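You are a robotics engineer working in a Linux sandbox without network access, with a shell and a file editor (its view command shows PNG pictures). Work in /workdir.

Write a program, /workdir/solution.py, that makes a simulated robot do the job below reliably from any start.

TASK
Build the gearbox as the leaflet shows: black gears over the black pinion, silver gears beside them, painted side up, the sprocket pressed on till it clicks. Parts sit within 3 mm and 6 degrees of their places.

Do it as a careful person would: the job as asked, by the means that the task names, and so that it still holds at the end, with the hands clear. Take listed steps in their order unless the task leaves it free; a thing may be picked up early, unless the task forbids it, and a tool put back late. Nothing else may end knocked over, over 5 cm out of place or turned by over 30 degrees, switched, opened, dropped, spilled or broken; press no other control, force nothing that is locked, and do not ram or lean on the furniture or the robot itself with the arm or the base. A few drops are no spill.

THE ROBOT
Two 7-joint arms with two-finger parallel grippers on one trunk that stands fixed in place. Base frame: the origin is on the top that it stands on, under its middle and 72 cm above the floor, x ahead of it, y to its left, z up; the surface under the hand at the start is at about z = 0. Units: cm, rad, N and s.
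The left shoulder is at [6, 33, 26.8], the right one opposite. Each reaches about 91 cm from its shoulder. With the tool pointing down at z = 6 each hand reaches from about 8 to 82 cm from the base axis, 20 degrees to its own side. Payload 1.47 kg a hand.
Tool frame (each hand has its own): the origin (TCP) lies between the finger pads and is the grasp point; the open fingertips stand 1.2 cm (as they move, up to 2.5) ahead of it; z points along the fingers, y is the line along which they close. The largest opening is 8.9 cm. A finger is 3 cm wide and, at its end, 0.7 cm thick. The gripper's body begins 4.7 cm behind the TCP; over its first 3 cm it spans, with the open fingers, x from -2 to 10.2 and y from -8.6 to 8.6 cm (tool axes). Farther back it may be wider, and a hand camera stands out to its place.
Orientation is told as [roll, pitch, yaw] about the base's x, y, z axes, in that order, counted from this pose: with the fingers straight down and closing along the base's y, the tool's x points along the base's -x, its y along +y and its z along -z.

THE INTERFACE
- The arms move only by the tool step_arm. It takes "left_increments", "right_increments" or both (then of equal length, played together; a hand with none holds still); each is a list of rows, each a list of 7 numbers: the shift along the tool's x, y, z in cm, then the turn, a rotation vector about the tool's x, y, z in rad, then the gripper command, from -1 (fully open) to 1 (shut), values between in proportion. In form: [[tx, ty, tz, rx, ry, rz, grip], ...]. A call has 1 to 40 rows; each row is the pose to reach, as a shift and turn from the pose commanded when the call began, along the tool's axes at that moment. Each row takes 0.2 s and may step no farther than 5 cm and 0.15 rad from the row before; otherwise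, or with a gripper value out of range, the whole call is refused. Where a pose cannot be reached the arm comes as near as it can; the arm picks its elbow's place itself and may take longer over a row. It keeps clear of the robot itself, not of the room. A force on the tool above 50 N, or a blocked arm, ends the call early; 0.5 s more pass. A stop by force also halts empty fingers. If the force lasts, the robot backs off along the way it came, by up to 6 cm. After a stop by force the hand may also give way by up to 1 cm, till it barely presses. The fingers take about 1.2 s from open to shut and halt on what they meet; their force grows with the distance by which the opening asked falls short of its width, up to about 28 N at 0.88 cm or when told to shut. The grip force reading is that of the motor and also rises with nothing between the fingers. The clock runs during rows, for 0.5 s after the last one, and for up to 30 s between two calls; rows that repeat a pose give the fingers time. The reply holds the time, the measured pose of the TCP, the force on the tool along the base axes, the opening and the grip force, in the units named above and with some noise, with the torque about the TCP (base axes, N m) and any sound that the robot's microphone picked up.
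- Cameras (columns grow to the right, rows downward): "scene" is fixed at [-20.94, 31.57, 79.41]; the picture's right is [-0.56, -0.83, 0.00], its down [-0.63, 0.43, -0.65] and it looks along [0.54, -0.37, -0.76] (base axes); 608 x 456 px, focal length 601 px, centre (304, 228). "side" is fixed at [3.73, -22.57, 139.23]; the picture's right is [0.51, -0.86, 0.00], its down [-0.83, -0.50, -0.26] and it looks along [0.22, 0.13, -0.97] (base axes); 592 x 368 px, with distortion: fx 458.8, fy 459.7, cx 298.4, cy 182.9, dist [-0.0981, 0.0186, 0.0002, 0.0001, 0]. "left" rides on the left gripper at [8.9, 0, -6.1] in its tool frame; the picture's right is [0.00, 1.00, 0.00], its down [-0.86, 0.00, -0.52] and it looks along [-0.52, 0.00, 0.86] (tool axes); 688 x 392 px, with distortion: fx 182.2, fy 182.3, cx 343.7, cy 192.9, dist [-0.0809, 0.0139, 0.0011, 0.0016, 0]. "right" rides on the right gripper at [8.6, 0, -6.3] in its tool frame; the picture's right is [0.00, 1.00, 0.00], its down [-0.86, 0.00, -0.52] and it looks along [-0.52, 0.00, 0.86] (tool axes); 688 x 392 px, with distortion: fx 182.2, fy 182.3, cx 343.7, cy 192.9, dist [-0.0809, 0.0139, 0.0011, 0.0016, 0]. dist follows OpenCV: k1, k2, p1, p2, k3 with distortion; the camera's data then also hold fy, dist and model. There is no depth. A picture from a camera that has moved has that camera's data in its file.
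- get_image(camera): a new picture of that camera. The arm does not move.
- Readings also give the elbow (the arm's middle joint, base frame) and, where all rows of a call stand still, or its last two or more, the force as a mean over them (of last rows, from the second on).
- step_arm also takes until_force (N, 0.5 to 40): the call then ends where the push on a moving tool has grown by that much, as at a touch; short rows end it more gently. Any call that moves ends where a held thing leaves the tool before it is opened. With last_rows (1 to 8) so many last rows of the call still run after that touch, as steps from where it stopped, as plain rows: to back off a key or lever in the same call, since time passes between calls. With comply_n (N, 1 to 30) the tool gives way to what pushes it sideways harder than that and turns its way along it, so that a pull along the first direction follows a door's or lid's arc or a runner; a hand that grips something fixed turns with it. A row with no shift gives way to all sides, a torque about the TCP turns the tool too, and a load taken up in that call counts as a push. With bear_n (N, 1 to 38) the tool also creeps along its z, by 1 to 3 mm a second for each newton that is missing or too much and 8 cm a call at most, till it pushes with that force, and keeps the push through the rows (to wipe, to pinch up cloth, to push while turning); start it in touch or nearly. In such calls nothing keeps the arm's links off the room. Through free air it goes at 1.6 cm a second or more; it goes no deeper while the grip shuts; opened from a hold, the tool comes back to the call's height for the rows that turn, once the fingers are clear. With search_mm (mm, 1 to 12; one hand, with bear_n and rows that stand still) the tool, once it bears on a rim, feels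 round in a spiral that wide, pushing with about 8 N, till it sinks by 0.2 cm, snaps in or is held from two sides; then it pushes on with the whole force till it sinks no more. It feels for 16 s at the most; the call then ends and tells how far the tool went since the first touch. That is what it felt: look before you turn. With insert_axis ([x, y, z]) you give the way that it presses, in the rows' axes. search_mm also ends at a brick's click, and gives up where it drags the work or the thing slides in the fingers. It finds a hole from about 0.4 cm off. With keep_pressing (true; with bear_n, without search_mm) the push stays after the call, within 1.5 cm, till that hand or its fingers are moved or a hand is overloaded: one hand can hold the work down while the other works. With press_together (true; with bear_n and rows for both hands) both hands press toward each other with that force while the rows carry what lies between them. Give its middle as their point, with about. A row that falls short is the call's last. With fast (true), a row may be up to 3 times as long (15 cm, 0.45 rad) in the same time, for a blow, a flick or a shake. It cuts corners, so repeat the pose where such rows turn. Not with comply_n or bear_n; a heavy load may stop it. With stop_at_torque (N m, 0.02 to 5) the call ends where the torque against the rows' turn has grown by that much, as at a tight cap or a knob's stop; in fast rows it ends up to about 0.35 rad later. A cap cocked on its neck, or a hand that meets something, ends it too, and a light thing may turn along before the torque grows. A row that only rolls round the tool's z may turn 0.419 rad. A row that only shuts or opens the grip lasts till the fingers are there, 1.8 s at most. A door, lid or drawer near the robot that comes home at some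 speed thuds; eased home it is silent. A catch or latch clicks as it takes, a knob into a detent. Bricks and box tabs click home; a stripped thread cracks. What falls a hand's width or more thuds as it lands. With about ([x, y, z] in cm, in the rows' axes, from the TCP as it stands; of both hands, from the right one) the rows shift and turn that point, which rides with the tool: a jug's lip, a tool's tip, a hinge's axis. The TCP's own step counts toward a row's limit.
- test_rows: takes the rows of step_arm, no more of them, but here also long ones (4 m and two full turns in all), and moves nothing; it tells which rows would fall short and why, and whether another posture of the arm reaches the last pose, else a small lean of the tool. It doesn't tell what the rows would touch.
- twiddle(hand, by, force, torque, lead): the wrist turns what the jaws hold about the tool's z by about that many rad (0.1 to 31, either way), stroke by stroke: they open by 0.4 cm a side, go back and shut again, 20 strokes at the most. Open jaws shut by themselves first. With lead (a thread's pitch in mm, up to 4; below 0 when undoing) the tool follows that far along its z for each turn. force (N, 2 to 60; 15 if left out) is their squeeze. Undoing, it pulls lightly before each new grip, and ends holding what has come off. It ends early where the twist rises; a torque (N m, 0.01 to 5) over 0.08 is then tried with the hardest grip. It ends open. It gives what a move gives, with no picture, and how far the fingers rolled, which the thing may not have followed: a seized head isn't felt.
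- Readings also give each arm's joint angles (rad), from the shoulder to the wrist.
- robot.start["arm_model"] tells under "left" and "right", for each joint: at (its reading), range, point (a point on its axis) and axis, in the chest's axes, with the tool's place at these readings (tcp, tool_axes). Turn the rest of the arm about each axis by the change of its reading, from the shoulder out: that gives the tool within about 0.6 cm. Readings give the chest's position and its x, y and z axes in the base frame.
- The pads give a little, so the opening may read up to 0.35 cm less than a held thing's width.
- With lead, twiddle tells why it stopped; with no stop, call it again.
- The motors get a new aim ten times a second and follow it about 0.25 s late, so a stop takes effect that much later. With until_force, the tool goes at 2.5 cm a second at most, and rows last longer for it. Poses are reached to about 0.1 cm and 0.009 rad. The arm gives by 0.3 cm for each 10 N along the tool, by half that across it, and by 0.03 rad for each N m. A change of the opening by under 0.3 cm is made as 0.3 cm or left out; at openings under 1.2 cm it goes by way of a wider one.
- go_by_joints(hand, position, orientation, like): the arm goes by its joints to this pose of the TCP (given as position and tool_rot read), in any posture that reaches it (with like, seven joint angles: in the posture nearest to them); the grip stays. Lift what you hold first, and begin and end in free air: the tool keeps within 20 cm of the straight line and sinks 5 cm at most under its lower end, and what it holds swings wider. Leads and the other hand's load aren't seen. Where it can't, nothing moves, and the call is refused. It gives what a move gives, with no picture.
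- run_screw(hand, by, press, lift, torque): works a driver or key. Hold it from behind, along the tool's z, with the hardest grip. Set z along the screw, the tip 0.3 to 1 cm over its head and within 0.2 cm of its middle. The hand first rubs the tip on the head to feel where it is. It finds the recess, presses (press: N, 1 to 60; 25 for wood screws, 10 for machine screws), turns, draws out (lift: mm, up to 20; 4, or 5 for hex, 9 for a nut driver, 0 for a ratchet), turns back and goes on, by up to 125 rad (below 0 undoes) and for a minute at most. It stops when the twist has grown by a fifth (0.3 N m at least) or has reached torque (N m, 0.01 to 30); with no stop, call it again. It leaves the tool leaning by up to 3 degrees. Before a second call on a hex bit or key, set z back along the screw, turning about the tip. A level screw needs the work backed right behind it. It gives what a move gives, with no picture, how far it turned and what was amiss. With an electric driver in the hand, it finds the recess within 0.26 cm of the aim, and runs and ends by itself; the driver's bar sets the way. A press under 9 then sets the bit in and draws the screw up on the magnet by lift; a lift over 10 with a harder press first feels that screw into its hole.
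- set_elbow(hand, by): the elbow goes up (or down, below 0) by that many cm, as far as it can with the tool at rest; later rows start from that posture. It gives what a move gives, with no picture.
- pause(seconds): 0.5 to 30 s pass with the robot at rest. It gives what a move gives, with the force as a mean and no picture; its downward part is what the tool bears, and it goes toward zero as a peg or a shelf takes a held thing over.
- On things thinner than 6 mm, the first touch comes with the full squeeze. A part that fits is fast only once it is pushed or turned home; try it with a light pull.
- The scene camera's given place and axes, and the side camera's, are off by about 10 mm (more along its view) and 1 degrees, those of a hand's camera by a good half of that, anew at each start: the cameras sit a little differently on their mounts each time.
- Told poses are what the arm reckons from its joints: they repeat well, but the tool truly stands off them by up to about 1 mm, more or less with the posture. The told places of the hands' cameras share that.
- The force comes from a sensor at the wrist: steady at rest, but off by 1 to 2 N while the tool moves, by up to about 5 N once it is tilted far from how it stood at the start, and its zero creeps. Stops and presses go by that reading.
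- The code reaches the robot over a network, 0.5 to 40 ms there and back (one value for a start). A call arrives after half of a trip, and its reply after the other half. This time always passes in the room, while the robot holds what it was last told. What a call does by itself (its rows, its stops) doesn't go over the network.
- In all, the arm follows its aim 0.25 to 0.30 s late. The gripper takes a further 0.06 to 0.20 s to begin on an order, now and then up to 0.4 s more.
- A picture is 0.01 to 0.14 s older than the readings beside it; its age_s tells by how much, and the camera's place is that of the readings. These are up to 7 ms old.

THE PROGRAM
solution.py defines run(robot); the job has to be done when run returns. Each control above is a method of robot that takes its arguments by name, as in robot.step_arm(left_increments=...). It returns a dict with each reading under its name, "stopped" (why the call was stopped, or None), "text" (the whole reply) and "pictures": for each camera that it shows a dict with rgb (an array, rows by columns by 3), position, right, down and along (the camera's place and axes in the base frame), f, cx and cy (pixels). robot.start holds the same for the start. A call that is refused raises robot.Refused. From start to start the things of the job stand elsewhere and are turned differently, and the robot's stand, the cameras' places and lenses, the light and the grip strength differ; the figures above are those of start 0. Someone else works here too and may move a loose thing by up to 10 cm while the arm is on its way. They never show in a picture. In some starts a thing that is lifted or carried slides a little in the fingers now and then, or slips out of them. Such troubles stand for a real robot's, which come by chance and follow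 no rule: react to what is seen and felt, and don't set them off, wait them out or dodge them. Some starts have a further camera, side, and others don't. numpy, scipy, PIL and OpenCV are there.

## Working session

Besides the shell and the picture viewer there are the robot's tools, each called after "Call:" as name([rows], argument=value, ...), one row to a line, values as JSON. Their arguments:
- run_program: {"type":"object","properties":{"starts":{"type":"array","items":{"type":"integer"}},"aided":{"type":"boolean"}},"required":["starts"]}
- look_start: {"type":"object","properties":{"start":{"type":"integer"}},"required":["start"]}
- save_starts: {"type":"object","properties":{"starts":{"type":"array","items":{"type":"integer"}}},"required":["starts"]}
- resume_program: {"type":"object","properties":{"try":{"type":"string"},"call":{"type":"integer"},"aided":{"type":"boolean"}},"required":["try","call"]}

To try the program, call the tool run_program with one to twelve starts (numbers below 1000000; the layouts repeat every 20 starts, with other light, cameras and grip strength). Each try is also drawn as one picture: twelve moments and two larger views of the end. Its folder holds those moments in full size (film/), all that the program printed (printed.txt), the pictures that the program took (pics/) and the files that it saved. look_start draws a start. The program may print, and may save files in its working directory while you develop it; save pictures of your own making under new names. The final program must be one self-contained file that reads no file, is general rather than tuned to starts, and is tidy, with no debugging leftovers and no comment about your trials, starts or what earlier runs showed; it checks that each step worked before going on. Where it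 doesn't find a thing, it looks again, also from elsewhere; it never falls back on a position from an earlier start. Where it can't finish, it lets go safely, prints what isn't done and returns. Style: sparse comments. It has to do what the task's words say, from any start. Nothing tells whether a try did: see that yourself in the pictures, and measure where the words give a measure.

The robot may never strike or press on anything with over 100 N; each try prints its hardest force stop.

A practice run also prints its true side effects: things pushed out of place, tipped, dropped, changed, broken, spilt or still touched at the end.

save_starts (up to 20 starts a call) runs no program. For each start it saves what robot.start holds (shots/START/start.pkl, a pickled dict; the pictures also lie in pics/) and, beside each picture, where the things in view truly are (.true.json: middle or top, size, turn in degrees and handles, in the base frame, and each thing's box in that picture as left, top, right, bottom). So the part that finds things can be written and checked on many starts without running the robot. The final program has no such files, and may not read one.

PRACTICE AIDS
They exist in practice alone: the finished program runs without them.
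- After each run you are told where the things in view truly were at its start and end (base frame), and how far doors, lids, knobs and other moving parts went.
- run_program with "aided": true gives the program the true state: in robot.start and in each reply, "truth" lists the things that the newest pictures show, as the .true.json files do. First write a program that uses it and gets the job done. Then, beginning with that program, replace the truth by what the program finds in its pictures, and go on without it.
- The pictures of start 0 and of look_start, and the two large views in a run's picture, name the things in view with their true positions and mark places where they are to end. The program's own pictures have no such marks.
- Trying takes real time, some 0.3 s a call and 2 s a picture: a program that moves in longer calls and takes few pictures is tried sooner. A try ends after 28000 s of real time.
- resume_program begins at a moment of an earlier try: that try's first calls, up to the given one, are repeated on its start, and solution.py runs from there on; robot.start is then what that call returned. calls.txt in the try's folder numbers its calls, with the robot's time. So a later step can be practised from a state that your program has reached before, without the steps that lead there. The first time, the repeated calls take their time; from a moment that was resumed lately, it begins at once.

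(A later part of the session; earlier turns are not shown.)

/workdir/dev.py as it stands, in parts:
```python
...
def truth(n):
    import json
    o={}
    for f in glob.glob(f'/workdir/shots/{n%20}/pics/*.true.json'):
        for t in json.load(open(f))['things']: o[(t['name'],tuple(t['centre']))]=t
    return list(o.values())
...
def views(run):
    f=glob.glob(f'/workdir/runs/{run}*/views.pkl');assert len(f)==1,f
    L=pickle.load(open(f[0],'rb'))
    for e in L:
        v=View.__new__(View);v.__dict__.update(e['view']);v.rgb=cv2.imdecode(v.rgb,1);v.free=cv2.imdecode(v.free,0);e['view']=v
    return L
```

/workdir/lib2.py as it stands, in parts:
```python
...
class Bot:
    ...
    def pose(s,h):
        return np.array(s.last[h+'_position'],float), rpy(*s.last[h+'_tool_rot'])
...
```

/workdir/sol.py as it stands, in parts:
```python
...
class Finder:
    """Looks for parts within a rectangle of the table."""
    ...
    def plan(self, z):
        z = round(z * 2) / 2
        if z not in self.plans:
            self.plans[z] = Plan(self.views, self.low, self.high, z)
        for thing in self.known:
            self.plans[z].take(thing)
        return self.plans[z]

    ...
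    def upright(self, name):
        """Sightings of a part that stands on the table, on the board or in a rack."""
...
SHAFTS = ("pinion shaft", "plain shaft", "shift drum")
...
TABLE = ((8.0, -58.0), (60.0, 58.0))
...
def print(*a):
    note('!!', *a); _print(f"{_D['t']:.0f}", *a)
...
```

```bash
cd /workdir && cat src/f_arm.py src/g_grasp.py
```

```text
# ---------------------------------------------------------------- the arms

TRAVEL_Z = 18.0


class Slipped(Trouble):
    """What the hand held has left it."""


def tool_axes(yaw, lean=(0.0, 0.0, 0.0)):
    return turn(yaw * UP) @ TOOL_DOWN @ turn(lean)


def yaw_and_lean(axes):
    pivot = np.cross(-UP, axes[:, 2])
    level = turn(-unit(pivot) * np.arctan2(np.linalg.norm(pivot), -axes[2, 2])) @ axes
    return np.arctan2(-level[1, 0], -level[0, 0]), turn_vector(level.T @ axes)


class Arm:
    """One arm with its gripper and camera."""

    def __init__(self, robot, hand):
        self.robot, self.hand = robot, hand
        self.side = 1 if hand == "left" else -1
        self.base = np.array([6.0, 33.0 * self.side, 0.0])
        self.read(robot.start)
        self.resync()
        self.mount = Mount(robot.start["pictures"][hand], self.place, self.axes, self.base)
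        self.gain, self.grip, self.least_opening = None, -1.0, None

    def read(self, reply):
        self.place = np.array(reply[f"{self.hand}_position"], float)
        self.axes = Rotation.from_euler("xyz", reply[f"{self.hand}_tool_rot"]).as_matrix() @ TOOL_DOWN
        self.force = np.array(reply[f"{self.hand}_contact_force"], float)
        self.opening = reply[f"{self.hand}_opening"]
        self.last_joint = reply[f"{self.hand}_joint angles"][6]
        self.text = reply["text"]

    def resync(self):
        self.aim, self.doubt = (self.place, self.axes), 1.0

    def look(self):
        view = View(self.robot.get_image(camera=self.hand)["pictures"][self.hand], self.mount, self.opening)
        view.gain = self.gain
        return view

    def polar(self, place, axes):
        """Distance and bearing from the arm's base, height, twist of the wrist (0 to 2 pi) and lean."""
        x, y, z = place - self.base
        yaw, lean = yaw_and_lean(axes)
        bearing = np.arctan2(y, x)
        return np.r_[np.hypot(x, y), bearing, z, self.side * (yaw - bearing) % (2 * np.pi), lean]

    def route(self, place, axes, step):
        """Poses from the aim to a goal, round the arm's base and by the way that the wrist can turn."""
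        start, goal = self.polar(*self.aim), self.polar(place, axes)
        start[3] = np.pi + self.last_joint + wrap(start[3] - np.pi - self.last_joint)
        change = goal - start
        length = np.linalg.norm(change[:3] * [1, max(start[0], goal[0]), 1])
        angle = abs(change[1] + self.side * change[3]) + np.linalg.norm(change[4:])
        count = int(max(length / step, angle / 0.14)) + 1
        return [(self.base + q[0] * heading(q[1]) + q[2] * UP, tool_axes(q[1] + self.side * q[3], q[4:]))
                for q in start + change * np.arange(1, count + 1)[:, None] / count]

    def rows(self, poses):
        origin, frame = self.aim
        return {f"{self.hand}_increments": [[*map(float, (place - origin) @ frame),
                                             *map(float, turn_vector(frame.T @ axes)), self.grip]
                                            for place, axes in poses]}

    def go(self, place, axes=None, step=4.0, hold=1, touch=None, loaded=False):
        """Moves the tool; with touch (N), tells whether a touch ended the move."""
        place, axes = np.array(place, float), self.aim[1] if axes is None else axes
        poses = self.route(place, axes, step)
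        while poses:
            part, poses = poses[:34], poses[34:]
            reply = self.robot.step_arm(**self.rows(part + part[-1:] * (0 if poses else hold)),
                                        **({"until_force": touch} if touch else {}))
            self.read(reply)
            distance, self.aim = np.linalg.norm(part[-1][0] - self.aim[0]), part[-1]
            stopped, short = reply["stopped"] or "", "out of reach" in self.text
            if stopped or short:
                self.resync()
            elif not (poses or loaded or touch):
                self.blend(distance)
            if self.least_opening and (self.opening < self.least_opening or "left the tool" in stopped):
                self.least_opening = None
                raise Slipped("it slipped out of the fingers")
            if "left the tool" in stopped:
                poses = self.route(place, axes, step)
            elif short or stopped and not touch:
                raise Trouble(f"the {self.hand} arm was stopped: {stopped or 'out of reach'}")
            elif stopped:
                return True
        return False

    def blend(self, distance):
        """Draws the reckoned aim toward the measured pose, the more the farther the tool went."""
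        self.doubt += 0.3 + (distance / 10) ** 2
        share = self.doubt / (self.doubt + 1)
        self.doubt *= 1 - share
        place, axes = self.aim
        self.aim = place + share * (self.place - place), turn(share * turn_vector(self.axes @ axes.T)) @ axes

    def to_height(self, z, **options):
        return self.go(np.r_[self.aim[0][:2], z], **options)

    def travel(self, place, axes, height=TRAVEL_Z):
        """Rises clear of the work and moves to above a place."""
        if self.aim[0][2] < height - 0.3:
            self.to_height(height)
        self.go(np.r_[place[:2], height], axes)

    def can_reach(self, place, axes):
        """Asks the robot whether it can travel to above a pose and go down to it."""
        heights = np.linspace(TRAVEL_Z, place[2], 7)[1:]
        poses = self.route(np.r_[place[:2], TRAVEL_Z], axes, 4.0)[::-2][::-1]
        poses += [(np.r_[place[:2], z], axes) for z in heights]
        try:
            return "every row is in reach" in self.robot.test_rows(**self.rows(poses))["text"]
        except self.robot.Refused:
            return False

    def strain(self, places, axes):
        """For poses (n x 3, n x 3 x 3): 0 where the arm is at ease, more near its limits, infinite beyond."""
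        along = axes[:, :, 2]
        wrist = places - 24.7 * along - self.base
        out = unit(wrist * [1, 1, 0])
        inward = -unit(out - along * (out * along).sum(1, keepdims=True))
        reach = np.linalg.norm(wrist + 7.6 * inward - 26.8 * UP, axis=1)
        yaw = np.arctan2(-axes[:, 1, 0], -axes[:, 0, 0])
        twists = [self.side * (yaw - np.arctan2(v[:, 1], v[:, 0])) % (2 * np.pi) for v in (wrist, places - self.base)]
        room = np.min([(reach - 14.8) / 4, (63.0 - reach) / 4] + [(2.7 - abs(t - np.pi)) / 0.5 for t in twists], 0)
        return np.where(room > 0, 2 * np.maximum(1 - room, 0) + 0.02 * reach + 0.3 * abs(twists[0] - 2.4), np.inf)

    def set_opening(self, opening):
        """Takes effect with the next move."""
        self.grip, self.least_opening = float(np.clip(1 - opening / 4.44, -1, 1)), None

    def work_fingers(self, opening):
        self.set_opening(opening)
        self.go(self.aim[0], hold=4, loaded=True)

    def park(self):
        place = np.array([36.0, 46.0 * self.side, 34.0])
        if np.linalg.norm(self.place - place) > 2:
            if self.aim[0][2] < 24:
                self.to_height(24)
            self.go(place, tool_axes(self.side * np.pi / 2))

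    def press(self, forces, done=lambda: False):
        """Pushes straight down in steps of force, steering against the arm's give so that the work does not slide.

        Returns the height that the tool got down to.
        """
        spot, aim = self.place[:2], self.aim[0].copy()
        out, zero = unit(spot - self.base[:2]), self.force.copy()
        for wanted in forces:
            felt = self.force - zero
            aim[:2] += 0.4 * (spot - self.place[:2]) + 0.02 * felt[:2] - 0.016 * out * (wanted - felt[2])
            aim[2] -= (wanted - felt[2]) / 21
            self.go(aim, step=0.15, hold=2, loaded=True)
            if done():
                break
        depth = self.place[2]
        self.go(np.r_[spot, depth], step=0.4, loaded=True)
        return depth


# ---------------------------------------------------------------- room for the hand

# Width across the grip, the stretch of the part's axis that has this width, and where the fingertips belong.
GRIPS = {f"{paint} {body} gear": (width, 0.0, 1.05, 0.17) for (paint, body), width in GEAR_WIDTHS.items()}
GRIPS.update({"spacer": (2.2, 0.0, 0.7, 0.14), "bearing": (3.2, 0.0, 0.9, 0.35), "sprocket": (2.6, 0.63, 1.1, 0.76),
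              "dowel": (0.8, 0.0, 2.2, 1.3), "pinion shaft": (1.4, 3.3, 9.4, 7.1), "plain shaft": (1.4, 2.0, 9.4, 7.4),
              "shift drum": (3.2, 1.7, 7.8, 5.8), "bridge": (4.3, 0.0, 0.9, -0.3)})
SPARE = 1.2


def box(middle, axes, half, top):
    corners = lattice([-half[0], half[0]], [-half[1], half[1]], [0]) @ axes.T + middle
    return np.c_[corners[:, :2], np.full(4, top)]


class Board:
    """The wooden board that the work stands on."""

    def __init__(self, plan):
        green, blue = plan.colours[..., 1], plan.colours[..., 2]
        wood = ndimage.binary_opening((green - blue > 0.175 * green) & (green > 70), iterations=3)
        regions, _ = ndimage.label(wood)
        region = ndimage.binary_fill_holes(regions == np.bincount(regions[wood]).argmax())
        core = cv2.morphologyEx(np.uint8(region), cv2.MORPH_OPEN, np.ones((31, 31)))
        middle, size, angle = cv2.minAreaRect(np.float32(plan.grid[core > 0][:, :2]))
        self.middle, self.half, self.axes = np.r_[middle, 0], np.array(size) / 2 + 0.1, turn(np.radians(angle) * UP)

    def outside(self, points):
        """How far points lie beyond the board's edge (below 0 on it)."""
        return (abs((points - self.middle) @ self.axes)[..., :2] - self.half).max(-1)


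def fixtures(things):
    """The rack, the dowel block and the sticks, placed by what they hold."""
    blocks, case = [], next(thing for thing in things if thing.name == "case")
    for names, half, top in ((("pinion shaft", "plain shaft", "shift drum"), 2.3, 3.5), (("dowel",), 1.6, 2.9)):
        held = [box(t.pose[0], case.pose[1], (half, half), top) for t in things if t.name in names and t.tilt < 0.1]
        if held:
            blocks.append(np.concatenate(held))
    for place, axes in (thing.pose for thing in things if thing.name == "bridge"):
        blocks += [box(place + along * axes[:, 0], axes, (0.6, 3.0), place[2]) for along in (5.4, -5.7)]
    return blocks


def blocks_of(thing):
    place, axes = thing.pose
    solids = [np.r_[low, high] for low, high, _, _ in thing.shape.solids]
    if thing.name == "case":
        solids += [ring(1.0, 9.4, along) for along in POSTS_AT]
        solids += [box(np.array([along, 0, 0]), np.eye(3), (0.5, 2.8), 5.5) for along in POSTS_AT]
    return [place + points @ axes.T for points in solids]


def hand_points(opening):
    """Points on the underside of the hand, in the tool's axes: (fingertips, the rest)."""
    reach, half = finger_reach(opening), opening / 2
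    tips = [(x, side * (half + y), reach) for side in (-1, 1) for x in span(1.35, 0.45) for y in (0, 0.35, 0.7)]
    rest = [(x * width, side * (half + y), z) for side in (-1, 1) for x in span(1, 0.5) for width, y, z in (
        (1.5, 0, reach - 1.2), (1.5, 1.1, reach - 1.2), (1.5, 1.6, reach - 2.2), (1.8, 2.1, reach - 3.2),
        (1.9, 2.7, reach - 4.2), (2.0, 3.5, -3.2), (2.0, 4.2, -4.7))]
    body = [lattice(span(2, 1), span(5, 1), [-4.7]), lattice(np.arange(3.2, 10.3), span(3, 1), [-4.7]),
            lattice(span(4.2, 1.2), span(6.6, 1.2), [-7.7])]
    return np.array(tips), np.concatenate([np.array(rest)] + body)


class Room:
    """The heights of what stands on the table, grown sideways by a few margins."""
    LOW, SIZE, PER_CM = np.array([-15.0, -80.0]), (480, 800), 5
    MARGINS = (0.0, 0.4, 0.8, 1.6, 3.0)

    def __init__(self, board, blocks):
        self.board = board
        blocks = blocks + [box(board.middle, board.axes, board.half, BOARD_TOP), ring(7, 30, 6, 33), ring(7, 30, 6, -33)]
        heights = np.zeros(self.SIZE, np.float32)
        for points in sorted(blocks, key=lambda block: block[:, 2].max()):
            corners = np.int32(((points[:, :2] - self.LOW)[:, ::-1] * self.PER_CM * 16).round())
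            cv2.fillConvexPoly(heights, cv2.convexHull(corners), float(points[:, 2].max()), cv2.LINE_8, 4)
        sizes = (2 * round(margin * self.PER_CM) + 1 for margin in self.MARGINS)
        self.heights = [cv2.dilate(heights, cv2.getStructuringElement(cv2.MORPH_ELLIPSE, (n, n))) for n in sizes]

    def gaps(self, points, margins=(0,)):
        """For each margin, the least height of the points (n x m x 3) over what lies under them."""
        cells = np.clip(np.int32(((points[..., :2] - self.LOW) * self.PER_CM).round()), 0, np.array(self.SIZE) - 1)
        return [(points[..., 2] - self.heights[i][cells[..., 0], cells[..., 1]]).min(1) for i in margins]

    def fit_hand(self, places, axes, width):
        """Lifts poses till the fingertips clear what is under them; returns them and how tight the room is."""
        def carried(points):
            return places[:, None] + np.einsum("nij,mj->nmi", axes, points)

        tips, rest = (np.concatenate(pair) for pair in zip(hand_points(width + SPARE), hand_points(width)))
        places = places + np.maximum(0.1 - self.gaps(carried(tips))[0], 0)[:, None] * UP
        tips, rest = carried(tips), carried(rest)
        tight = [gap < -0.05 for gap in self.gaps(tips, (1, 2, 3))]
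        close = [gap < 0.4 for gap in self.gaps(rest, (1, 2, 3, 4))]
        cost = np.dot([2.0, 1.0, 0.3], tight) + np.dot([4.0, 2.0, 0.7], close[1:])
        # What stands beyond the board is not mapped, so the hand keeps over the board where it can.
        points = np.concatenate([tips, rest], 1)
        beyond = self.board.outside(points) - 0.3 * points[..., 2]
        cost += np.where(points[..., 0] > self.board.middle[0] - 8, beyond, 0).max(1).clip(0) * 1.5
        return places, np.where(close[0], np.inf, cost)

    def free_spots(self, count):
        """Places on the board that are far from everything else."""
        grid = plan_grid(self.LOW, self.LOW + (np.array(self.SIZE) - 0.5) / self.PER_CM, self.PER_CM, BOARD_TOP)
        low, tall = (ndimage.distance_transform_edt(free) / self.PER_CM for free in (
            abs(self.heights[0] - BOARD_TOP) < 0.1, self.heights[0] < 6))
        merit = (np.minimum(low, 7) + 0.1 * np.minimum(tall, 14))[::10, ::10].ravel()
        best = np.argsort(-merit)[:count]
        return grid[::10, ::10].reshape(-1, 3)[best], merit[best]


class Grasp:
    def __init__(self, arm, place, axes, square):
        self.arm, self.place, self.axes, self.square = arm, place, axes, square


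def yaws_for(thing):
    """The tool's yaws at which the fingers close across the part."""
    if thing.name == "bridge":
        across = thing.pose[1][:, 0]
    elif abs(np.sin(thing.tilt)) > 0.1:
        across = thing.pose[1][:, 2]
    else:
        return np.arange(24) * np.pi / 12
    return np.arctan2(across[1], across[0]) + np.array([0, np.pi])


def plan_grasps(thing, room, arms):
    """Ways to take a part, the best first, with their costs; a square one lets it go straight to its seat."""
    width, low, high, tips = GRIPS[thing.name]
    foot, axis = thing.pose[0], thing.pose[1][:, 2]
    options = lattice(yaws_for(thing), np.radians([0, 10, -10, 18, -18, 26, -26, 35, 44]), span(1.2, 0.4))
    _, lean, offset = options.T
    axes = np.array([tool_axes(yaw, (0, tilt, 0)) for yaw, tilt, _ in options])
    square = (lean == 0) & (thing.tilt < 0.06)
    anchor = np.where(square[:, None], foot + tips * axis, foot + (low + high) / 2 * axis + 0.7 * axes[:, :, 2])
    wanted = anchor + offset[:, None] * axes[:, :, 0] - finger_reach(width) * axes[:, :, 2]
    places, cost = room.fit_hand(wanted, axes, width)
    stretch = np.einsum("nij,nmi->nmj", axes, foot + np.linspace(low, high, 15)[:, None] * axis - places[:, None])
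    bite = np.where(abs(stretch[..., 0]) < 1.05, finger_reach(width) - stretch[..., 2], -9).max(1)
    square &= places[:, 2] - wanted[:, 2] < 0.3
    cost += 12 * ~square + 5 * abs(lean) + 4 * abs(offset) + 14 * np.maximum(0.45 - bite, 0)
    cost[bite < -0.2] = np.inf
    found = []
    for arm in arms:
        total = cost + arm.strain(places, axes)
        found += [(total[i], Grasp(arm, places[i], axes[i], square[i])) for i in np.flatnonzero(np.isfinite(total))]
    return sorted(found, key=lambda entry: entry[0])
```

```bash
cd /workdir && cat src/h_job.py; cat hooks.py dev.py
```

```text
# ---------------------------------------------------------------- the job

# In the leaflet's order: the part, its place along the case's axis, and the height of its foot in the case.
STEPS = [("pinion shaft", PINION_AT, 1.0), ("plain shaft", 0.0, 1.0), ("red silver gear", 0.0, 3.0),
         *[(f"{paint} {body} gear", along, foot) for paint, foot in (("yellow", 4.4), ("blue", 5.8), ("green", 7.2))
           for body, along in (("black", PINION_AT), ("silver", 0.0))],
         ("spacer", PINION_AT, 8.6), ("spacer", 0.0, 8.6), *[("dowel", along, 8.4) for along in POSTS_AT],
         ("shift drum", DRUM_AT, 1.0), ("bridge", 0.0, 9.4), ("bearing", PINION_AT, 9.7), ("bearing", 0.0, 9.7),
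         ("sprocket", 0.0, 10.6)]
SHAFTS = ("pinion shaft", "plain shaft", "shift drum")
# Where the right hand looks from (x, y, yaw in degrees); the left hand mirrors it.
SURVEY = [(25, -18, 0), (23, -43, -90), (42, -40, -90), (30, -28, -90), (42, -16, -90), (26, -4, -90), (40, 8, -90),
          (44, -4, -180), (22, -12, -180), (44, -28, -180), (31, -44, -180)]
TABLE = ((8.0, -58.0), (60.0, 58.0))
PRESS = [8, 16, 24, 30, 35, 39, 41]
PROBES = [np.zeros(3)] + [radius * heading(angle) for radius, count in ((0.14, 6), (0.28, 10))
                          for angle in np.arange(count) * 2 * np.pi / count]


class Job:
    def __init__(self, robot):
        self.arms = [Arm(robot, hand) for hand in HANDS]
        self.arm = self.held = self.case = self.board = None
        self.loose, self.built, self.fixtures, self.views = [], [], [], []
        self.last_seen, self.clicked, self.setbacks = {}, False, 0

    def use(self, arm):
        for other in self.arms:
            if other is not arm:
                other.park()
        self.arm = arm

    # ------------------------------------------------------------ looking

    def sweep(self, arm, shift=0.0):
        self.use(arm)
        arm.set_opening(8.8)
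        views = []
        for x, y, yaw in SURVEY[::-1] if arm.last_joint > 0 else SURVEY:
            arm.travel(np.array([x + shift, -arm.side * (y + shift)]), tool_axes(-arm.side * np.radians(yaw)))
            views.append(arm.look())
        return views

    def survey(self):
        """Calibrates both cameras and finds the board and all that is on and round it."""
        for arm in self.arms:
            views = self.sweep(arm)
            calibrate(arm.mount, views)
            arm.gain = wood_gain(views)
            for view in views:
                view.gain = arm.gain
            self.views += views
        finder = Finder(self.views, *TABLE)
        self.board = Board(finder.plan(BOARD_TOP))
        self.loose = finder.find(["case"] + [name for name, _, _ in STEPS])
        if not any(thing.name == "case" for thing in self.loose):
            raise Trouble("the case is not found")
        self.fixtures = fixtures(self.loose)
        self.case = next(thing for thing in self.loose if thing.name == "case")
        self.loose.remove(self.case)

    def seated(self, name, along, foot):
        place, axes = self.case.pose
        return Thing(name, (place + axes @ [along, 0, foot], axes))

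    def known(self):
        return [self.case] + self.loose + [self.seated(*step) for step in self.built]

    def room(self, without=None):
        return Room(self.board, self.fixtures + [b for t in self.known() if t is not without for b in blocks_of(t)])

    def look_round(self, spot):
        """Pictures of a spot from three sides."""
        axes = np.array([tool_axes(yaw) for yaw in np.arange(12) * np.pi / 6])
        places = np.r_[spot[:2], TRAVEL_Z] - 3 * axes[:, :, 0]
        places[:, 0] = np.minimum(places[:, 0], self.board.middle[0] + 13 - 6 * np.maximum(axes[:, 0, 0], 0))
        arm = min(self.arms, key=lambda arm: np.sort(np.minimum(arm.strain(places, axes), 9))[:8].sum())
        self.use(arm)
        arm.set_opening(8.8)
        usable = sorted((i for i in np.flatnonzero(np.isfinite(arm.strain(places, axes)))),
                        key=lambda i: arm.polar(places[i], axes[i])[3])
        views = []
        for choice in np.array_split(usable[::-1] if arm.last_joint > 0 else usable, 3):
            for i in np.roll(choice, -(len(choice) // 2)):
                if arm.can_reach(places[i], axes[i]):
                    arm.travel(places[i], axes[i])
                    views.append(arm.look())
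                    break
        return views

    def search(self, name):
        """Looks for a part round where it was last, then all over the table."""
        if name in self.last_seen:
            spot = self.last_seen[name][:2]
            views = self.look_round(spot)
            found = Finder(views, spot - 15, spot + 15, self.known()).find([name])
            if found:
                self.loose += found
                return
        self.views = [view for arm in self.arms for view in self.sweep(arm, np.random.uniform(-2, 2))]
        self.loose = []
        self.loose = Finder(self.views, *TABLE, self.known()).find([step[0] for step in STEPS[len(self.built):]])
        if not any(thing.name == name for thing in self.loose):
            raise Trouble("it is not found")

    def locate_case(self, view):
        lugs = verify("lugs", [view], self.case.pose, 0.6, anywhere=True)
        pose, explained = refine(lugs.shape, [view], lugs.pose, np.eye(3), [UP])
        note("case", pose[0], turn_vector(pose[1])[2] - np.pi / 2, lugs.score, explained)
        if explained < 0.3:
            raise Trouble("the case is not where it was")
        self.case.pose = pose

    # ------------------------------------------------------------ handling

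    def choose(self, name):
        """The part of this name that is easiest to take, and how."""
        options = [(cost + np.random.uniform(0, 2 * self.setbacks), thing, grasp)
                   for thing in self.loose if thing.name == name
                   for cost, grasp in plan_grasps(thing, self.room(thing), self.arms)]
        for cost, thing, grasp in sorted(options, key=lambda option: option[0] + 0.6 * (option[2].arm is not self.arm))[:40]:
            if name == "bridge" and not np.isfinite(grasp.arm.strain(
                    self.case.pose[0][None] + 14 * UP, (self.case.pose[1] @ thing.pose[1].T @ grasp.axes)[None])[0]):
                continue
            self.use(grasp.arm)
            if grasp.arm.can_reach(grasp.place, grasp.axes):
                note("grasp", name, thing.middle, np.degrees(thing.tilt), grasp.arm.hand, cost, grasp.place,
                     grasp.arm.polar(grasp.place, grasp.axes), grasp.square)
                return thing, grasp
        self.forget(options[0][1] if options else next(thing for thing in self.loose if thing.name == name))
        raise Trouble("no way to take it is found")

    def forget(self, thing):
        self.loose.remove(thing)
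        self.last_seen[thing.name] = thing.middle

    def pick(self, thing, grasp):
        arm, width = grasp.arm, GRIPS[thing.name][0]
        self.forget(thing)
        arm.set_opening(width + SPARE)
        arm.travel(grasp.place, grasp.axes)
        if arm.to_height(max(grasp.place[2] + 2.0, thing.points[:, 2].max() + 3.6), step=2.0, touch=10):
            raise Trouble("the hand met something on its way down")
        arm.blend(10)
        view = arm.look()
        seen = verify(thing.name, [view], thing.pose, 0.9)
        if seen.score < min(0.6 * thing.score, 0.45):
            raise Trouble(f"it is no longer where it was {seen.score:.2f}")
        pose, explained = refine(thing.shape, [view], seen.pose, np.eye(3)[:2], [UP] * (thing.name == "bridge"))
        shift = pose[0] - thing.pose[0]
        note("last look", shift, seen.score, explained)
        axes = pose[1] @ thing.pose[1].T @ grasp.axes
        arm.go(arm.aim[0] + shift, axes)
        if arm.go(grasp.place + shift, step=0.4, touch=5):
            if arm.place[2] > grasp.place[2] + 0.3:
                raise Trouble("the fingers met something beside it")
            arm.to_height(arm.place[2] + 0.15)
        arm.work_fingers(0.0)
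        note("grip", arm.opening, arm.force, arm.place - grasp.place - shift)
        if not -0.35 < arm.opening - width < 0.25:
            raise Trouble("the fingers did not close on it as they should")
        arm.least_opening = arm.opening - 0.35
        foot, frame = (pose[0] - arm.place) @ arm.axes, arm.axes.T @ pose[1]
        foot[1] -= (foot + frame[:, 2] * GRIPS[thing.name][3])[1]
        self.held = Thing(thing.name, (foot, frame))
        arm.to_height(arm.aim[0][2] + 2.4, step=0.6, loaded=True)

    def carried(self, place, axes):
        """The held part, were the tool at this pose."""
        return Thing(self.held.name, (place + axes @ self.held.pose[0], axes @ self.held.pose[1]))

    def carrying_height(self, axes):
        return max(TRAVEL_Z, 15.0 - self.carried(np.zeros(3), axes).points[:, 2].min())

    def release(self, spare=SPARE):
        arm = self.arm
        self.last_seen[self.held.name] = self.carried(arm.place, arm.axes).middle
        self.held = None
        arm.work_fingers(arm.opening + spare)
        arm.to_height(arm.aim[0][2] + 2.0, step=0.7, loaded=True)

    def set_down(self):
        """Lays the held part on a free spot of the board, as level as the room allows."""
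        arm, room, axis = self.arm, self.room(), self.held.pose[1][:, 2]
        spots, merit = room.free_spots(40)
        options = lattice(range(len(spots)), np.arange(8) * np.pi / 4, np.radians([0, 10, -10, 18, -18, 26, -26, 35, 44]))
        which = np.int32(options[:, 0])
        axes = np.array([tool_axes(yaw, (0, lean, 0)) for _, yaw, lean in options])
        points = np.einsum("nij,mj->nmi", axes, self.held.points[::4])
        wanted = spots[which] - np.c_[points.mean(1)[:, :2], points[..., 2].min(1)]
        places, cost = room.fit_hand(wanted, axes, arm.opening)
        rise = (axes @ axis)[:, 2]
        tilt = np.arccos(np.clip(abs(rise) if self.held.name in TWO_SIDED else rise, -1, 1))
        cost += (arm.strain(places, axes) - 2 * merit[which] + 8 * tilt + 6 * (places - wanted)[:, 2]
                 + 3 * abs(options[:, 2]) + 0.03 * np.linalg.norm(places - arm.place, axis=1))
        arm.to_height(self.carrying_height(arm.axes))
        best = next((i for i in np.argsort(cost)[:30] if arm.can_reach(places[i], axes[i])), None)
        if best is None:
            raise Trouble("no place to lay it down is found")
        note("set down", places[best], np.degrees(options[best, 1:]), np.degrees(tilt[best]), cost[best])
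        arm.travel(places[best], axes[best], max(self.carrying_height(axes[best]), arm.aim[0][2]))
        arm.to_height(places[best, 2] + 2.0, step=2.0, touch=6) or arm.to_height(places[best, 2] - 0.6, step=0.3, touch=3)
        self.release()

    def measure_held(self, view):
        """Corrects the held part's pose in the hand by a picture."""
        thing, (x, y, z) = self.carried(view.tcp, view.tool_axes), view.tool_axes.T
        pose, explained = refine(thing.shape, [view], thing.pose, [x, y])
        free, _ = refine(thing.shape, [view], pose, [x, y, z], [y])
        note("held", self.held.pose[0], "fit", (pose[0] - thing.pose[0]) @ view.tool_axes, explained, "free",
             (free[0] - thing.pose[0]) @ view.tool_axes, np.degrees(turn_vector(free[1] @ thing.pose[1].T) @ y))
        if abs(pose[0] - thing.pose[0]).max() > 0.25 and thing.name != "dowel":
            self.held.pose = (pose[0] - view.tcp) @ view.tool_axes, view.tool_axes.T @ pose[1]

    def working_axes(self):
        """The tool's axes over the case: fingers down, closing across the row of shafts."""
        place, frame = self.case.pose
        return min((frame @ tool_axes(yaw) for yaw in (0, np.pi)),
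                   key=lambda axes: abs(self.arm.polar(place, axes)[3] - 2.4))

    def tool_for(self, along, foot):
        """The tool's pose that holds the part upright with its foot at a place in the case."""
        place, frame = self.case.pose
        if self.held.name == "bridge":
            axes = frame @ self.held.pose[1].T
        else:
            axes = self.working_axes()
            axes = turn(np.cross(axes @ self.held.pose[1][:, 2], UP)) @ axes
        return place + frame @ [along, 0, foot] - axes @ self.held.pose[0], axes

    def foot_height(self):
        return self.carried(self.arm.place, self.arm.axes).pose[0][2] - self.case.pose[0][2]

    def bring(self, along, mouth):
        """Carries the part to just over its seat, measuring the case and the part on the way."""
        arm = self.arm
        place, axes = self.tool_for(along, mouth + 1.2)
        height = max(self.carrying_height(axes), place[2])
        arm.travel(place, axes, height)
        if height > place[2] + 3:
            self.locate_case(arm.look())
            place, axes = self.tool_for(along, mouth + 1.2)
            arm.go(np.r_[place[:2], height], axes)
            if arm.go(place, step=2.0, touch=8):
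                raise Trouble("it met something over its seat")
            arm.blend(10)
        view = arm.look()
        self.locate_case(view)
        self.measure_held(view)
        arm.go(*self.tool_for(along, mouth + 0.5), step=1.0)

    def thread(self, along, goal, enough, force):
        """Lowers the part toward the goal till it is below enough; where it is stopped, tries round about."""
        arm = self.arm
        for probe in PROBES:
            place, axes = self.tool_for(along, goal)
            arm.go(np.r_[(place + probe)[:2], arm.aim[0][2]], axes, step=0.5)
            before = arm.place - place
            touched = arm.go(place + probe, step=0.2, touch=force)
            note("thread", probe[:2], before[:2], (arm.place - place)[:2], self.foot_height(), touched, arm.force)
            if not touched or self.foot_height() < enough:
                return
            arm.to_height(arm.place[2] + 0.35, step=0.5)
        raise Trouble("it does not go into its seat")

    def insert(self, name, along, home):
        """Puts the held part into its seat, as far as it goes while held."""
        arm, shaft_top = self.arm, 10.4 if along else 11.8
        self.bring(along, 2.7 if name in SHAFTS else 9.4 if name == "dowel" else 11.8 if name == "bridge" else shaft_top)
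        if name in SHAFTS:
            self.thread(along, home - 0.3, home + 0.3, 7)
        elif name == "dowel":
            self.thread(along, 8.8, 9.35, 2)
            note("dowel held", arm.press([4, 7, 8]) - arm.place[2], self.foot_height())
        elif name == "bearing":
            self.thread(along, home + 0.1, 10.3 if along else 10.8, 4)
        elif name == "sprocket":
            self.thread(along, home, 11.2, 3)
            arm.press(PRESS, self.hear_click)
            note("sprocket", self.foot_height(), self.clicked)
        else:
            palm_clear = 12.3 - 4.7 - self.held.pose[0][2]
            goal = max(home - 0.2, palm_clear)
            self.thread(along, goal, max(goal, home) + 0.3, 7)
        self.release()

    def hear_click(self):
        self.clicked |= any(line.startswith("heard") and ("snap" in line or "click" in line)
                            for line in self.arm.text.splitlines())
        return self.clicked

    def push_home(self, name, along, home, forces):
        """Presses on a part's top with the fingertips; returns how far it still stands above its place."""
        arm, spread = self.arm, 0.0 if name == "dowel" else 1.7 if name in ("spacer", "sprocket") else 2.0
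        top = self.seated(name, along, home).pose[0] + (SHAPES[name].height + finger_reach(spread)) * UP
        axes = self.working_axes()
        if np.linalg.norm(arm.aim[0][:2] - top[:2]) > 2:
            arm.travel(top, axes)
        arm.go(np.r_[top[:2], max(arm.aim[0][2], top[2] + 2.2)], axes, step=1.0)
        arm.work_fingers(spread)
        if not arm.go(top - 0.35 * UP, step=0.15, touch=2):
            raise Trouble("the fingertips do not feel it in its seat")
        first = arm.place[2] - top[2]
        rise = arm.press(forces, lambda: name == "sprocket" and self.hear_click()) - top[2]
        note("pressed", first, rise, arm.place - top)
        arm.to_height(top[2] + 2.5, step=1.0, loaded=True)
        return rise

    def inspect(self, name, along, home):
        """Looks at a seat from the side; returns how far the part stands above its place, or None if it is missing."""
        arm, aside = self.arm, self.case.pose[1][:, 1] * np.sign(self.case.pose[1][0, 1])
        arm.travel(self.seated(name, along, home).pose[0] + 6 * aside, self.working_axes(), TRAVEL_Z + 1)
        view = arm.look()
        self.locate_case(view)
        thing = self.seated(name, along, home)
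        rises = np.arange(-0.3, 1.0 if name in RACKED else 12.0 - home, 0.05)
        scores = scan(thing.shape, [view], thing.pose, rises[:, None] * UP)
        note("inspect", name, rises[scores.argmax()], scores.max())
        return rises[scores.argmax()] if scores.max() > (0.16 if name in SHAFTS else 0.28) else None

    def finish(self, name, along, home):
        """Presses a part home where it needs that, and makes sure that it is there."""
        if name == "dowel":
            if all(self.push_home(name, along, home, PRESS) > 0.15 for _ in range(2)):
                raise Trouble("it does not go home")
            return
        if name == "bearing" or name == "sprocket" and not self.clicked:
            self.push_home(name, along, home, PRESS)
        for _ in range(3):
            rise = self.inspect(name, along, home)
            if rise is None:
                raise Trouble("it is not seen in its seat")
            if rise < 0.25 or name in SHAFTS:
                return
            self.push_home(name, along, home, PRESS if name in ("bearing", "sprocket") else [5, 10, 15])
        raise Trouble("it does not go home")

    def let_go(self):
        """Ends a failed attempt with an empty hand, clear of the work."""
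        arm = self.arm
        if self.held and not arm.least_opening:
            self.last_seen[self.held.name], self.held = self.carried(arm.place, arm.axes).middle, None
        if self.held:
            self.set_down()
        elif arm.grip > 0.99 and arm.opening > 0.3:
            arm.work_fingers(arm.opening + SPARE)
        if arm.aim[0][2] < TRAVEL_Z:
            arm.to_height(TRAVEL_Z, step=2.0)

    def lost_at_seat(self, name, along, home):
        """Whether the part left the hand right over its seat."""
        seat = self.seated(name, along, home).pose[0]
        return name in self.last_seen and np.linalg.norm((self.last_seen[name] - seat)[:2]) < 1.0

    def install(self, name, along, home):
        self.last_seen.pop(name, None)
        for self.setbacks in range(8):
            try:
                if not self.lost_at_seat(name, along, home) or self.inspect(name, along, home) is None:
                    self.fetch(name)
                    self.insert(name, along, home)
                self.finish(name, along, home)
                self.built.append((name, along, home))
                return
            except Trouble as trouble:
                print(f"{name}: {trouble}")
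                self.let_go()
        raise Trouble(f"the {name} could not be fitted")

    def fetch(self, name):
        """Takes a part squarely, after laying it down anew where it cannot be taken so."""
        for _ in range(4):
            if not any(thing.name == name for thing in self.loose):
                self.search(name)
            thing, grasp = self.choose(name)
            self.pick(thing, grasp)
            if grasp.square:
                return
            self.set_down()
        raise Trouble("it does not come to lie level")


def run(robot):
    job = Job(robot)
    try:
        job.survey()
        for step in STEPS:
            job.install(*step)
    except Trouble as trouble:
        print(f"Stopped: {trouble}. Not done:", ", ".join(step[0] for step in STEPS[len(job.built):]))
    for arm in job.arms:
        arm.park()


# ======== development hooks (not part of the final program)
import pickle as _pk, traceback as _tb, time as _tm, inspect as _insp
_D = {'t': 0, 'log': [], 'lines': [], 'job': None, 'calls': 0}
def _fmt(a):
    if isinstance(a, (float, np.floating)): return f"{a:.2f}"
    if isinstance(a, np.ndarray): return '[' + ' '.join(f"{x:.2f}" for x in a.ravel()) + ']'
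    return str(a)
def note(*a):
    _D['lines'].append(f"{_D['t']:.0f} v{len(_D['log'])-1} " + ' '.join(_fmt(x) for x in a))
_print = print
def print(*a):
    note('!!', *a); _print(f"{_D['t']:.0f}", *a)
class _Robot:
    def __init__(s, r): s._r = r; s.start = r.start; s.Refused = r.Refused
    def __getattr__(s, n):
        f = getattr(s._r, n)
        def g(**k):
            t0 = _tm.time(); s0 = _D['t']; r = f(**k); _D['calls'] += 1
            key = n + ('_touch' if 'until_force' in k else ''); a = _D.setdefault('time', {}).setdefault(key, [0, 0, 0]); a[0] += 1; a[1] += _tm.time() - t0; a[2] += r.get('time_s', s0) - s0
            _D['t'] = r.get('time_s', _D['t']); _D['truth'] = r.get('truth')
            if n == 'step_arm':
                ex = [l[:220] for l in r['text'].split('\n') if l.strip() and not l.startswith(('left', 'right', 'chest', 'time', 'stops so')) and 'force on the tool changed' not in l and l != 'stopped: None']
                if ex: note('text', ex, 'opening', r['left_opening'], r['right_opening'])
                for h in HANDS:
                    if h + '_increments' in k and r[h + '_elbow'][2] < 30: note('low elbow', h, r[h + '_elbow'], r[h + '_joint angles'])
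            if n == 'test_rows' and 'every row is in reach' not in r['text']: note('test', r['text'][:260].replace('\n', ' '))
            return r
        return g
_look = Arm.look
def _look2(self):
    v = _look(self); j = _D['job']
    _D['log'].append(dict(view=v, hand=self.hand, by=_insp.stack()[1].function, t=_D['t'], truth=_D.get('truth'), step=len(j.built),
        held=j.held and (j.held.name, j.held.pose), case=j.case and j.case.pose, loose=[(t.name, t.pose, t.score) for t in j.loose], seen=dict(j.last_seen)))
    return v
Arm.look = _look2
_init = Job.__init__
def _init2(self, robot):
    _D['job'] = self; _init(self, robot)
Job.__init__ = _init2
_survey = Job.survey
def _survey2(self):
    t = _tm.time(); _survey(self)
    note('survey', round(_tm.time() - t), len(self.loose), [(t.name, t.middle.round(1).tolist(), round(np.degrees(t.tilt)), round(float(t.score), 2)) for t in self.loose if t.tilt > 0.01 or t.score < 0.55])
Job.survey = _survey2
_run = run
def run(robot):
    t = _tm.time()
    try: _run(_Robot(robot))
    except Exception: _print(_tb.format_exc()); note(_tb.format_exc())
    for e in _D['log']:
        v = e['view']; d = dict(v.__dict__); d['rgb'] = cv2.imencode('.png', d['rgb'])[1]; d['free'] = cv2.imencode('.png', d['free'])[1]; e['view'] = d
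    _pk.dump(_D['log'], open('views.pkl', 'wb'))
    note({k: [round(x) for x in v] for k, v in _D['time'].items()})
    open('notes.txt', 'w').write('\n'.join(_D['lines']) + '\n')
    _print('built', len(_D['job'].built), 'sim', _D['t'], 'real', round(_tm.time() - t), 'calls', _D['calls'], 'views', len(_D['log']))
import sys,glob,pickle,time,importlib,numpy as np,cv2,os
np.set_printoptions(suppress=True,linewidth=220,precision=2)
def build(out='sol.py',hooks=True):
    s=''.join(open(f).read() for f in sorted(glob.glob('/workdir/src/*.py')))
    if hooks: s+=open('/workdir/hooks.py').read()
    open('/workdir/'+out,'w').write(s.rstrip('\n')+'\n')
build()
import sol
from sol import *
from geo import grid
GOOD=[n for n in range(20,40) if n not in (24,27,31)]
def truth(n):
    import json
    o={}
    for f in glob.glob(f'/workdir/shots/{n%20}/pics/*.true.json'):
        for t in json.load(open(f))['things']: o[(t['name'],tuple(t['centre']))]=t
    return list(o.values())
def load(n,cache=True):
    s,L=pickle.load(open(glob.glob(f'/workdir/runs/0[12][019]_start{n}/log.pkl')[0],'rb'))
    V={};M={}
    f=f'/workdir/tmp/mount{n}.pkl'
    for h in HANDS:
        M[h]=Mount(s['pictures'][h],np.array(s[h+'_position']),Rotation.from_euler('xyz',s[h+'_tool_rot']).as_matrix()@TOOL_DOWN,np.array([6,33 if h=='left' else -33,0.]))
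        V[h]=[View(p,M[h],r[h+'_opening']) for t,c,p,r,T in L if c==h]
    if cache and os.path.exists(f):
        c=pickle.load(open(f,'rb'))
        for h in HANDS:
            M[h].origin,M[h].axes,M[h].droop=c[h]
            for v in V[h]: v.set_mount(M[h])
    else:
        for h in HANDS:
            t=time.time();b=calibrate(M[h],V[h])
            print(n,h,M[h].origin-M[h].told_origin,np.degrees(turn_vector(M[h].axes@M[h].told_axes.T)),np.degrees(M[h].droop),round(time.time()-t,1))
        pickle.dump({h:(M[h].origin,M[h].axes,M[h].droop) for h in HANDS},open(f,'wb'))
    return V,M
def loadg(n):
    V,M=load(n)
    for h in HANDS:
        g=wood_gain(V[h])
        for v in V[h]: v.gain=g
    return V['left']+V['right']
def tname(t):
    n=t['name'].replace(' ringed','')
    return {'bronze spacer':'spacer','ball bearing':'bearing','dowel pin':'dowel','drive sprocket':'sprocket','bearing plate':'bridge','gearbox case':'case'}.get(n,n)
def overlay(shape,view,pose,size=200):
    p=Patch(view,shape,pose,0.3)
    if not p.usable: return np.zeros((size,2*size,3),np.uint8)
    a=np.clip(p.colours,0,255).astype(np.uint8)[:,:,::-1];k=size/max(a.shape[:2])
    a=cv2.resize(a,None,fx=k,fy=k,interpolation=cv2.INTER_CUBIC)
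    b=a.copy();l=cv2.resize(p.labels(pose,8),a.shape[1::-1],interpolation=cv2.INTER_NEAREST)
    e=(l!=np.roll(l,1,0))|(l!=np.roll(l,1,1));b[e]=(255,0,255)
    return np.hstack([a,b])

def views(run):
    f=glob.glob(f'/workdir/runs/{run}*/views.pkl');assert len(f)==1,f
    L=pickle.load(open(f[0],'rb'))
    for e in L:
        v=View.__new__(View);v.__dict__.update(e['view']);v.rgb=cv2.imdecode(v.rgb,1);v.free=cv2.imdecode(v.free,0);e['view']=v
    return L
```

```bash
cd /workdir && mkdir -p tmp && cat > tmp/t1.py <<'E'
from dev import *
L=views('023_start33')
V=[e['view'] for e in L[:22]]
T=truth(33)
for t in T:
    if 'shaft' in t['name'] or 'drum' in t['name'] or 'dowel' in t['name']: print(t['name'],t['centre'],t.get('size'))
F=Finder(V,*TABLE)
for name in SHAFTS:
    t0=time.time()
    s=F.upright(name)
    print(name,time.time()-t0)
    for i,x in enumerate(s):
        if x.score>0.3: print('  ',i,x.pose[0],round(x.score,2))
p=F.plan(12.7)
a=np.clip(p.colours,0,255).astype(np.uint8)[::-1,::-1,::-1]
p=F.plan(3.5)
b=np.clip(p.colours,0,255).astype(np.uint8)[::-1,::-1,::-1]
cv2.imwrite('tmp/a.png',cv2.resize(np.vstack([a,b]),None,fx=2,fy=2))
E
OMP_NUM_THREADS=1 PYTHONPATH=. python tmp/t1.py
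```

```text
Traceback (most recent call last):
  File "/workdir/tmp/t1.py", line 1, in <module>
    from dev import *
  File "/workdir/dev.py", line 1, in <module>
    import sys,glob,pickle,time,importlib,numpy as np,cv2,os
ModuleNotFoundError: No module named 'cv2'
```

```bash
cd /workdir && echo $PYTHONPATH; cat > py <<'E'
#!/bin/bash
cd /workdir; OMP_NUM_THREADS=1 PYTHONPATH=/workdir:$PYTHONPATH exec python "$@"
E
chmod +x py; ./py tmp/t1.py
```

```text
0 pinion shaft [44.0, 5.0, 6.6] [2.4, 2.4, 9.4]
0 plain shaft [44.0, -1.0, 7.3] [2.1, 2.1, 10.8]
0 dowel pin [24.0, -17.8, 3.0] [0.8, 0.8, 2.2]
0 dowel pin [24.0, -22.0, 3.0] [0.8, 0.8, 2.2]
0 shift drum [44.0, -7.5, 6.8] [3.2, 3.2, 9.8]
0 pinion shaft 0.8836133480072021
0    6 [43.95  4.9   1.9 ] 0.76
0 plain shaft 0.8576779365539551
0 shift drum 0.8501846790313721
0    0 [44.  -7.6  1.9] 0.68
```

View /workdir/tmp/a.png

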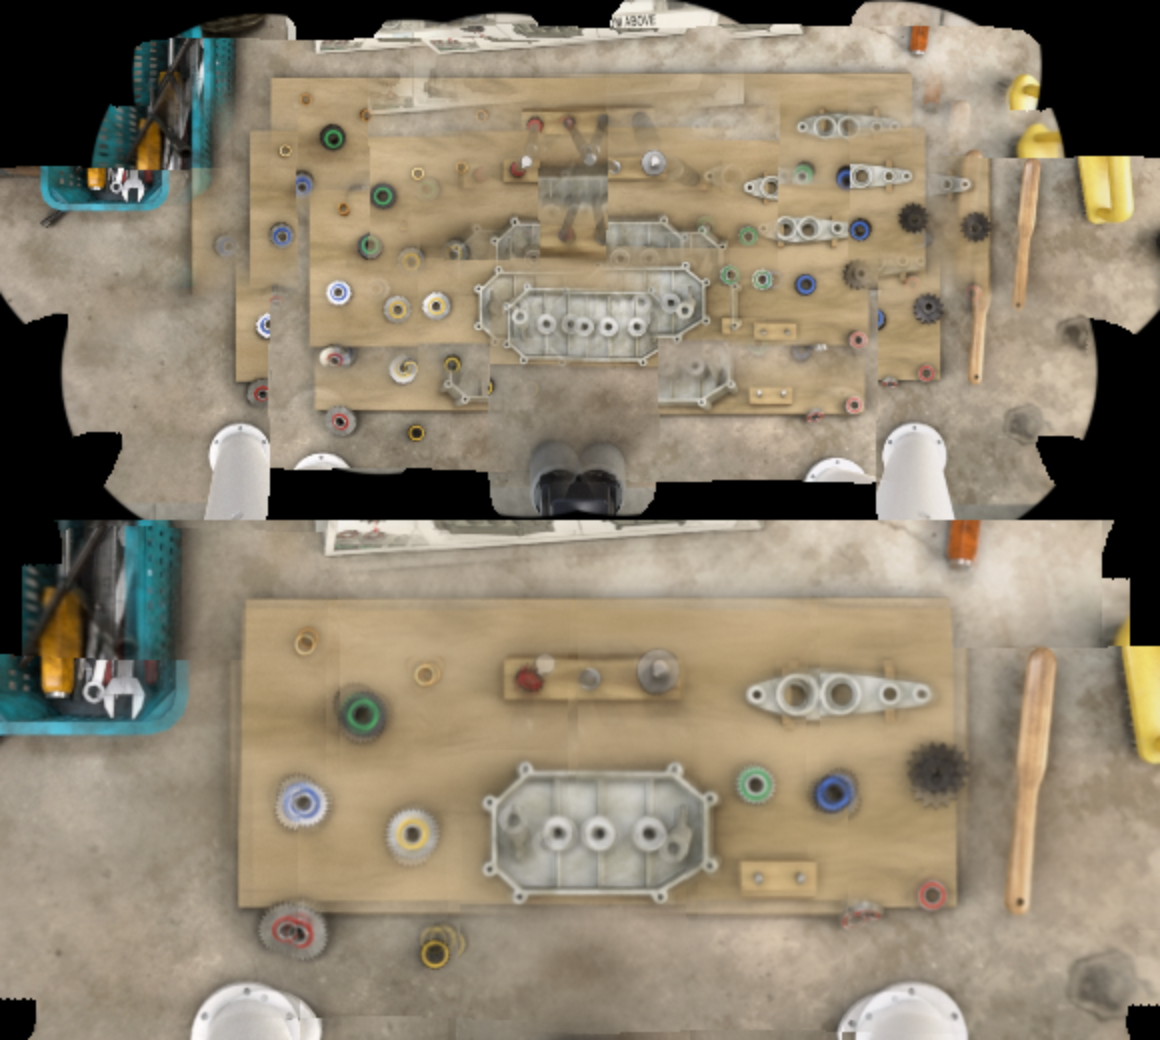

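```bash
cd /workdir && grep -n "bearing" runs/023_start24/notes.txt | cut -c1-230 | head -20; echo; awk '/grasp bearing/{f=1} f' runs/023_start22/notes.txt | grep -v " test " | cut -c1-200 | head -40
```

```text
1:67 v21 survey 151 18 [('yellow black gear', [20.2, 21.2, 1.6], 50, 0.86), ('bearing', [20.1, -30.7, 1.3], 43, 0.83)]
142:771 v75 grasp bearing [27.65 -26.76 1.95] 0.00 left 1.16 [27.65 -26.76 4.31] [63.56 -1.22 4.31 2.27 0.00 0.00 0.00] True
151:824 v78 inspect bearing -0.00 0.85
152:824 v78 grasp bearing [20.13 -30.69 1.30] 43.34 left 20.34 [20.13 -30.69 4.06] [65.24 -1.35 4.06 4.50 0.00 0.00 0.00] False
153:833 v79 !! bearing: it is no longer where it was 0.19
155:845 v79 !! bearing: the right arm was stopped: stopped in row 8 (right hand): the arm was blocked (arm near the robot's body); the commanded pose is now the measured one
164:847 v80 !! bearing: no way to take it is found
173:849 v81 !! bearing: no way to take it is found
182:850 v82 !! bearing: no way to take it is found
191:852 v83 !! bearing: no way to take it is found
200:853 v84 !! bearing: no way to take it is found
209:854 v85 !! bearing: no way to take it is found
210:854 v85 !! Stopped: the bearing could not be fitted. Not done: bearing, sprocket

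735 v75 grasp bearing [23.48 -37.20 1.95] 0.00 left 15.63 [23.48 -36.90 4.25] [72.05 -1.33 4.25 2.90 0.00 0.17 0.00] False
748 v76 last look [-0.15 -0.15 0.00] 0.85 0.84
753 v76 grip 3.17 [0.00 1.40 -0.20] [0.03 0.05 -0.00]
757 v76 set down [33.00 -25.62 4.25] [90.00 10.00] 0.45 -14.61
770 v76 grasp bearing [19.93 -31.16 1.20] 36.77 left 21.40 [19.93 -31.16 4.06] [65.65 -1.36 4.06 4.50 0.00 0.00 0.00] False
780 v77 last look [-0.18 -0.15 0.00] 0.65 0.53
785 v77 text ['stopped in row 2 (left hand): the held thing left the tool; the commanded pose is now the measured one'] opening 0.00 5.57
786 v77 grip 0.00 [0.50 0.90 0.00] [0.04 0.01 -0.01]
786 v77 !! bearing: the fingers did not close on it as they should
799 v77 text ["stopped in row 8 (right hand): the arm was blocked (arm near the robot's body); the commanded pose is now the measured one"] opening 0.00 8.76
799 v77 !! bearing: the right arm was stopped: stopped in row 8 (right hand): the arm was blocked (arm near the robot's body); the commanded pose is now the measured one
801 v78 grasp bearing [33.14 -25.97 1.95] 0.00 right 0.71 [33.14 -25.97 4.31] [28.03 0.25 4.31 3.40 0.00 0.00 0.00] True
812 v79 last look [0.05 -0.04 0.00] 0.85 0.90
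817 v79 grip 3.17 [0.30 0.00 -0.20] [-0.02 -0.01 -0.01]
823 v80 case [28.53 -1.92 1.55] -0.00 0.89 0.85
823 v80 held [0.03 0.00 2.80] fit [-0.03 0.12 -0.00] 0.61 free [0.04 0.12 -0.09] -0.51
828 v80 thread [0.00 0.00] [-0.02 -0.01] [0.08 0.04] 10.13 True [0.20 -0.80 -0.30]
852 v80 text ['stopped in row 8 (right hand): the held thing left the tool; the commanded pose is now the measured one'] opening 0.00 2.00
853 v80 pressed 0.48 -0.03 [-0.01 0.08 0.03]
856 v81 case [28.50 -1.92 1.51] -0.00 0.87 0.76
856 v81 inspect bearing -0.00 0.81
926 v103 grasp bearing [18.79 -30.87 0.45] 0.00 left 20.86 [18.31 -30.87 2.75] [65.05 -1.38 2.75 4.52 0.00 -0.17 0.00] False
940 v104 last look [-0.10 -0.11 0.00] 0.81 0.77
945 v104 grip 3.19 [0.40 0.90 0.40] [-0.02 0.02 -0.00]
949 v104 set down [33.36 -25.64 4.25] [45.00 -10.00] 0.14 -14.47
981 v107 grasp bearing [33.10 -25.90 1.95] 0.00 right 0.43 [33.10 -25.90 4.31] [28.01 0.26 4.31 2.35 0.00 0.00 0.00] True
992 v108 last look [0.02 -0.00 0.00] 0.94 0.94
996 v108 grip 3.17 [0.10 -0.70 -0.80] [0.06 -0.02 0.02]
1003 v109 case [28.53 -1.88 1.50] -0.00 0.84 0.78
1003 v109 held [-0.01 0.00 2.83] fit [-0.10 0.12 0.00] 0.55 free [-0.09 0.12 -0.03] -0.78
1008 v109 thread [0.00 0.00] [0.01 0.04] [-0.01 0.03] 10.45 True [-0.20 -1.10 -0.70]
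1031 v109 text ['stopped in row 8 (right hand): the held thing left the tool; the commanded pose is now the measured one'] opening 4.36 1.91
1032 v109 pressed 0.82 0.05 [0.05 -0.06 0.07]
1036 v110 case [28.54 -1.89 1.50] -0.00 0.85 0.74
1036 v110 inspect bearing -0.00 0.72
1036 v110 grasp sprocket [31.51 -37.51 2.05] 0.00 right 2.79 [31.51 -37.51 4.75] [25.90 -0.18 4.75 1.40 0.00 0.00 0.00] True
1045 v111 !! sprocket: it is no longer where it was 0.36
1055 v114 grasp sprocket [31.51 -37.53 2.05] 0.00 right 7.35 [31.51 -37.53 4.75] [25.91 -0.18 4.75 2.97 0.00 0.00 0.00] True
1065 v115 last look [0.01 0.00 0.00] 0.64 0.61
1070 v115 grip 2.55 [-0.10 -0.40 -0.70] [0.10 -0.03 -0.03]
```

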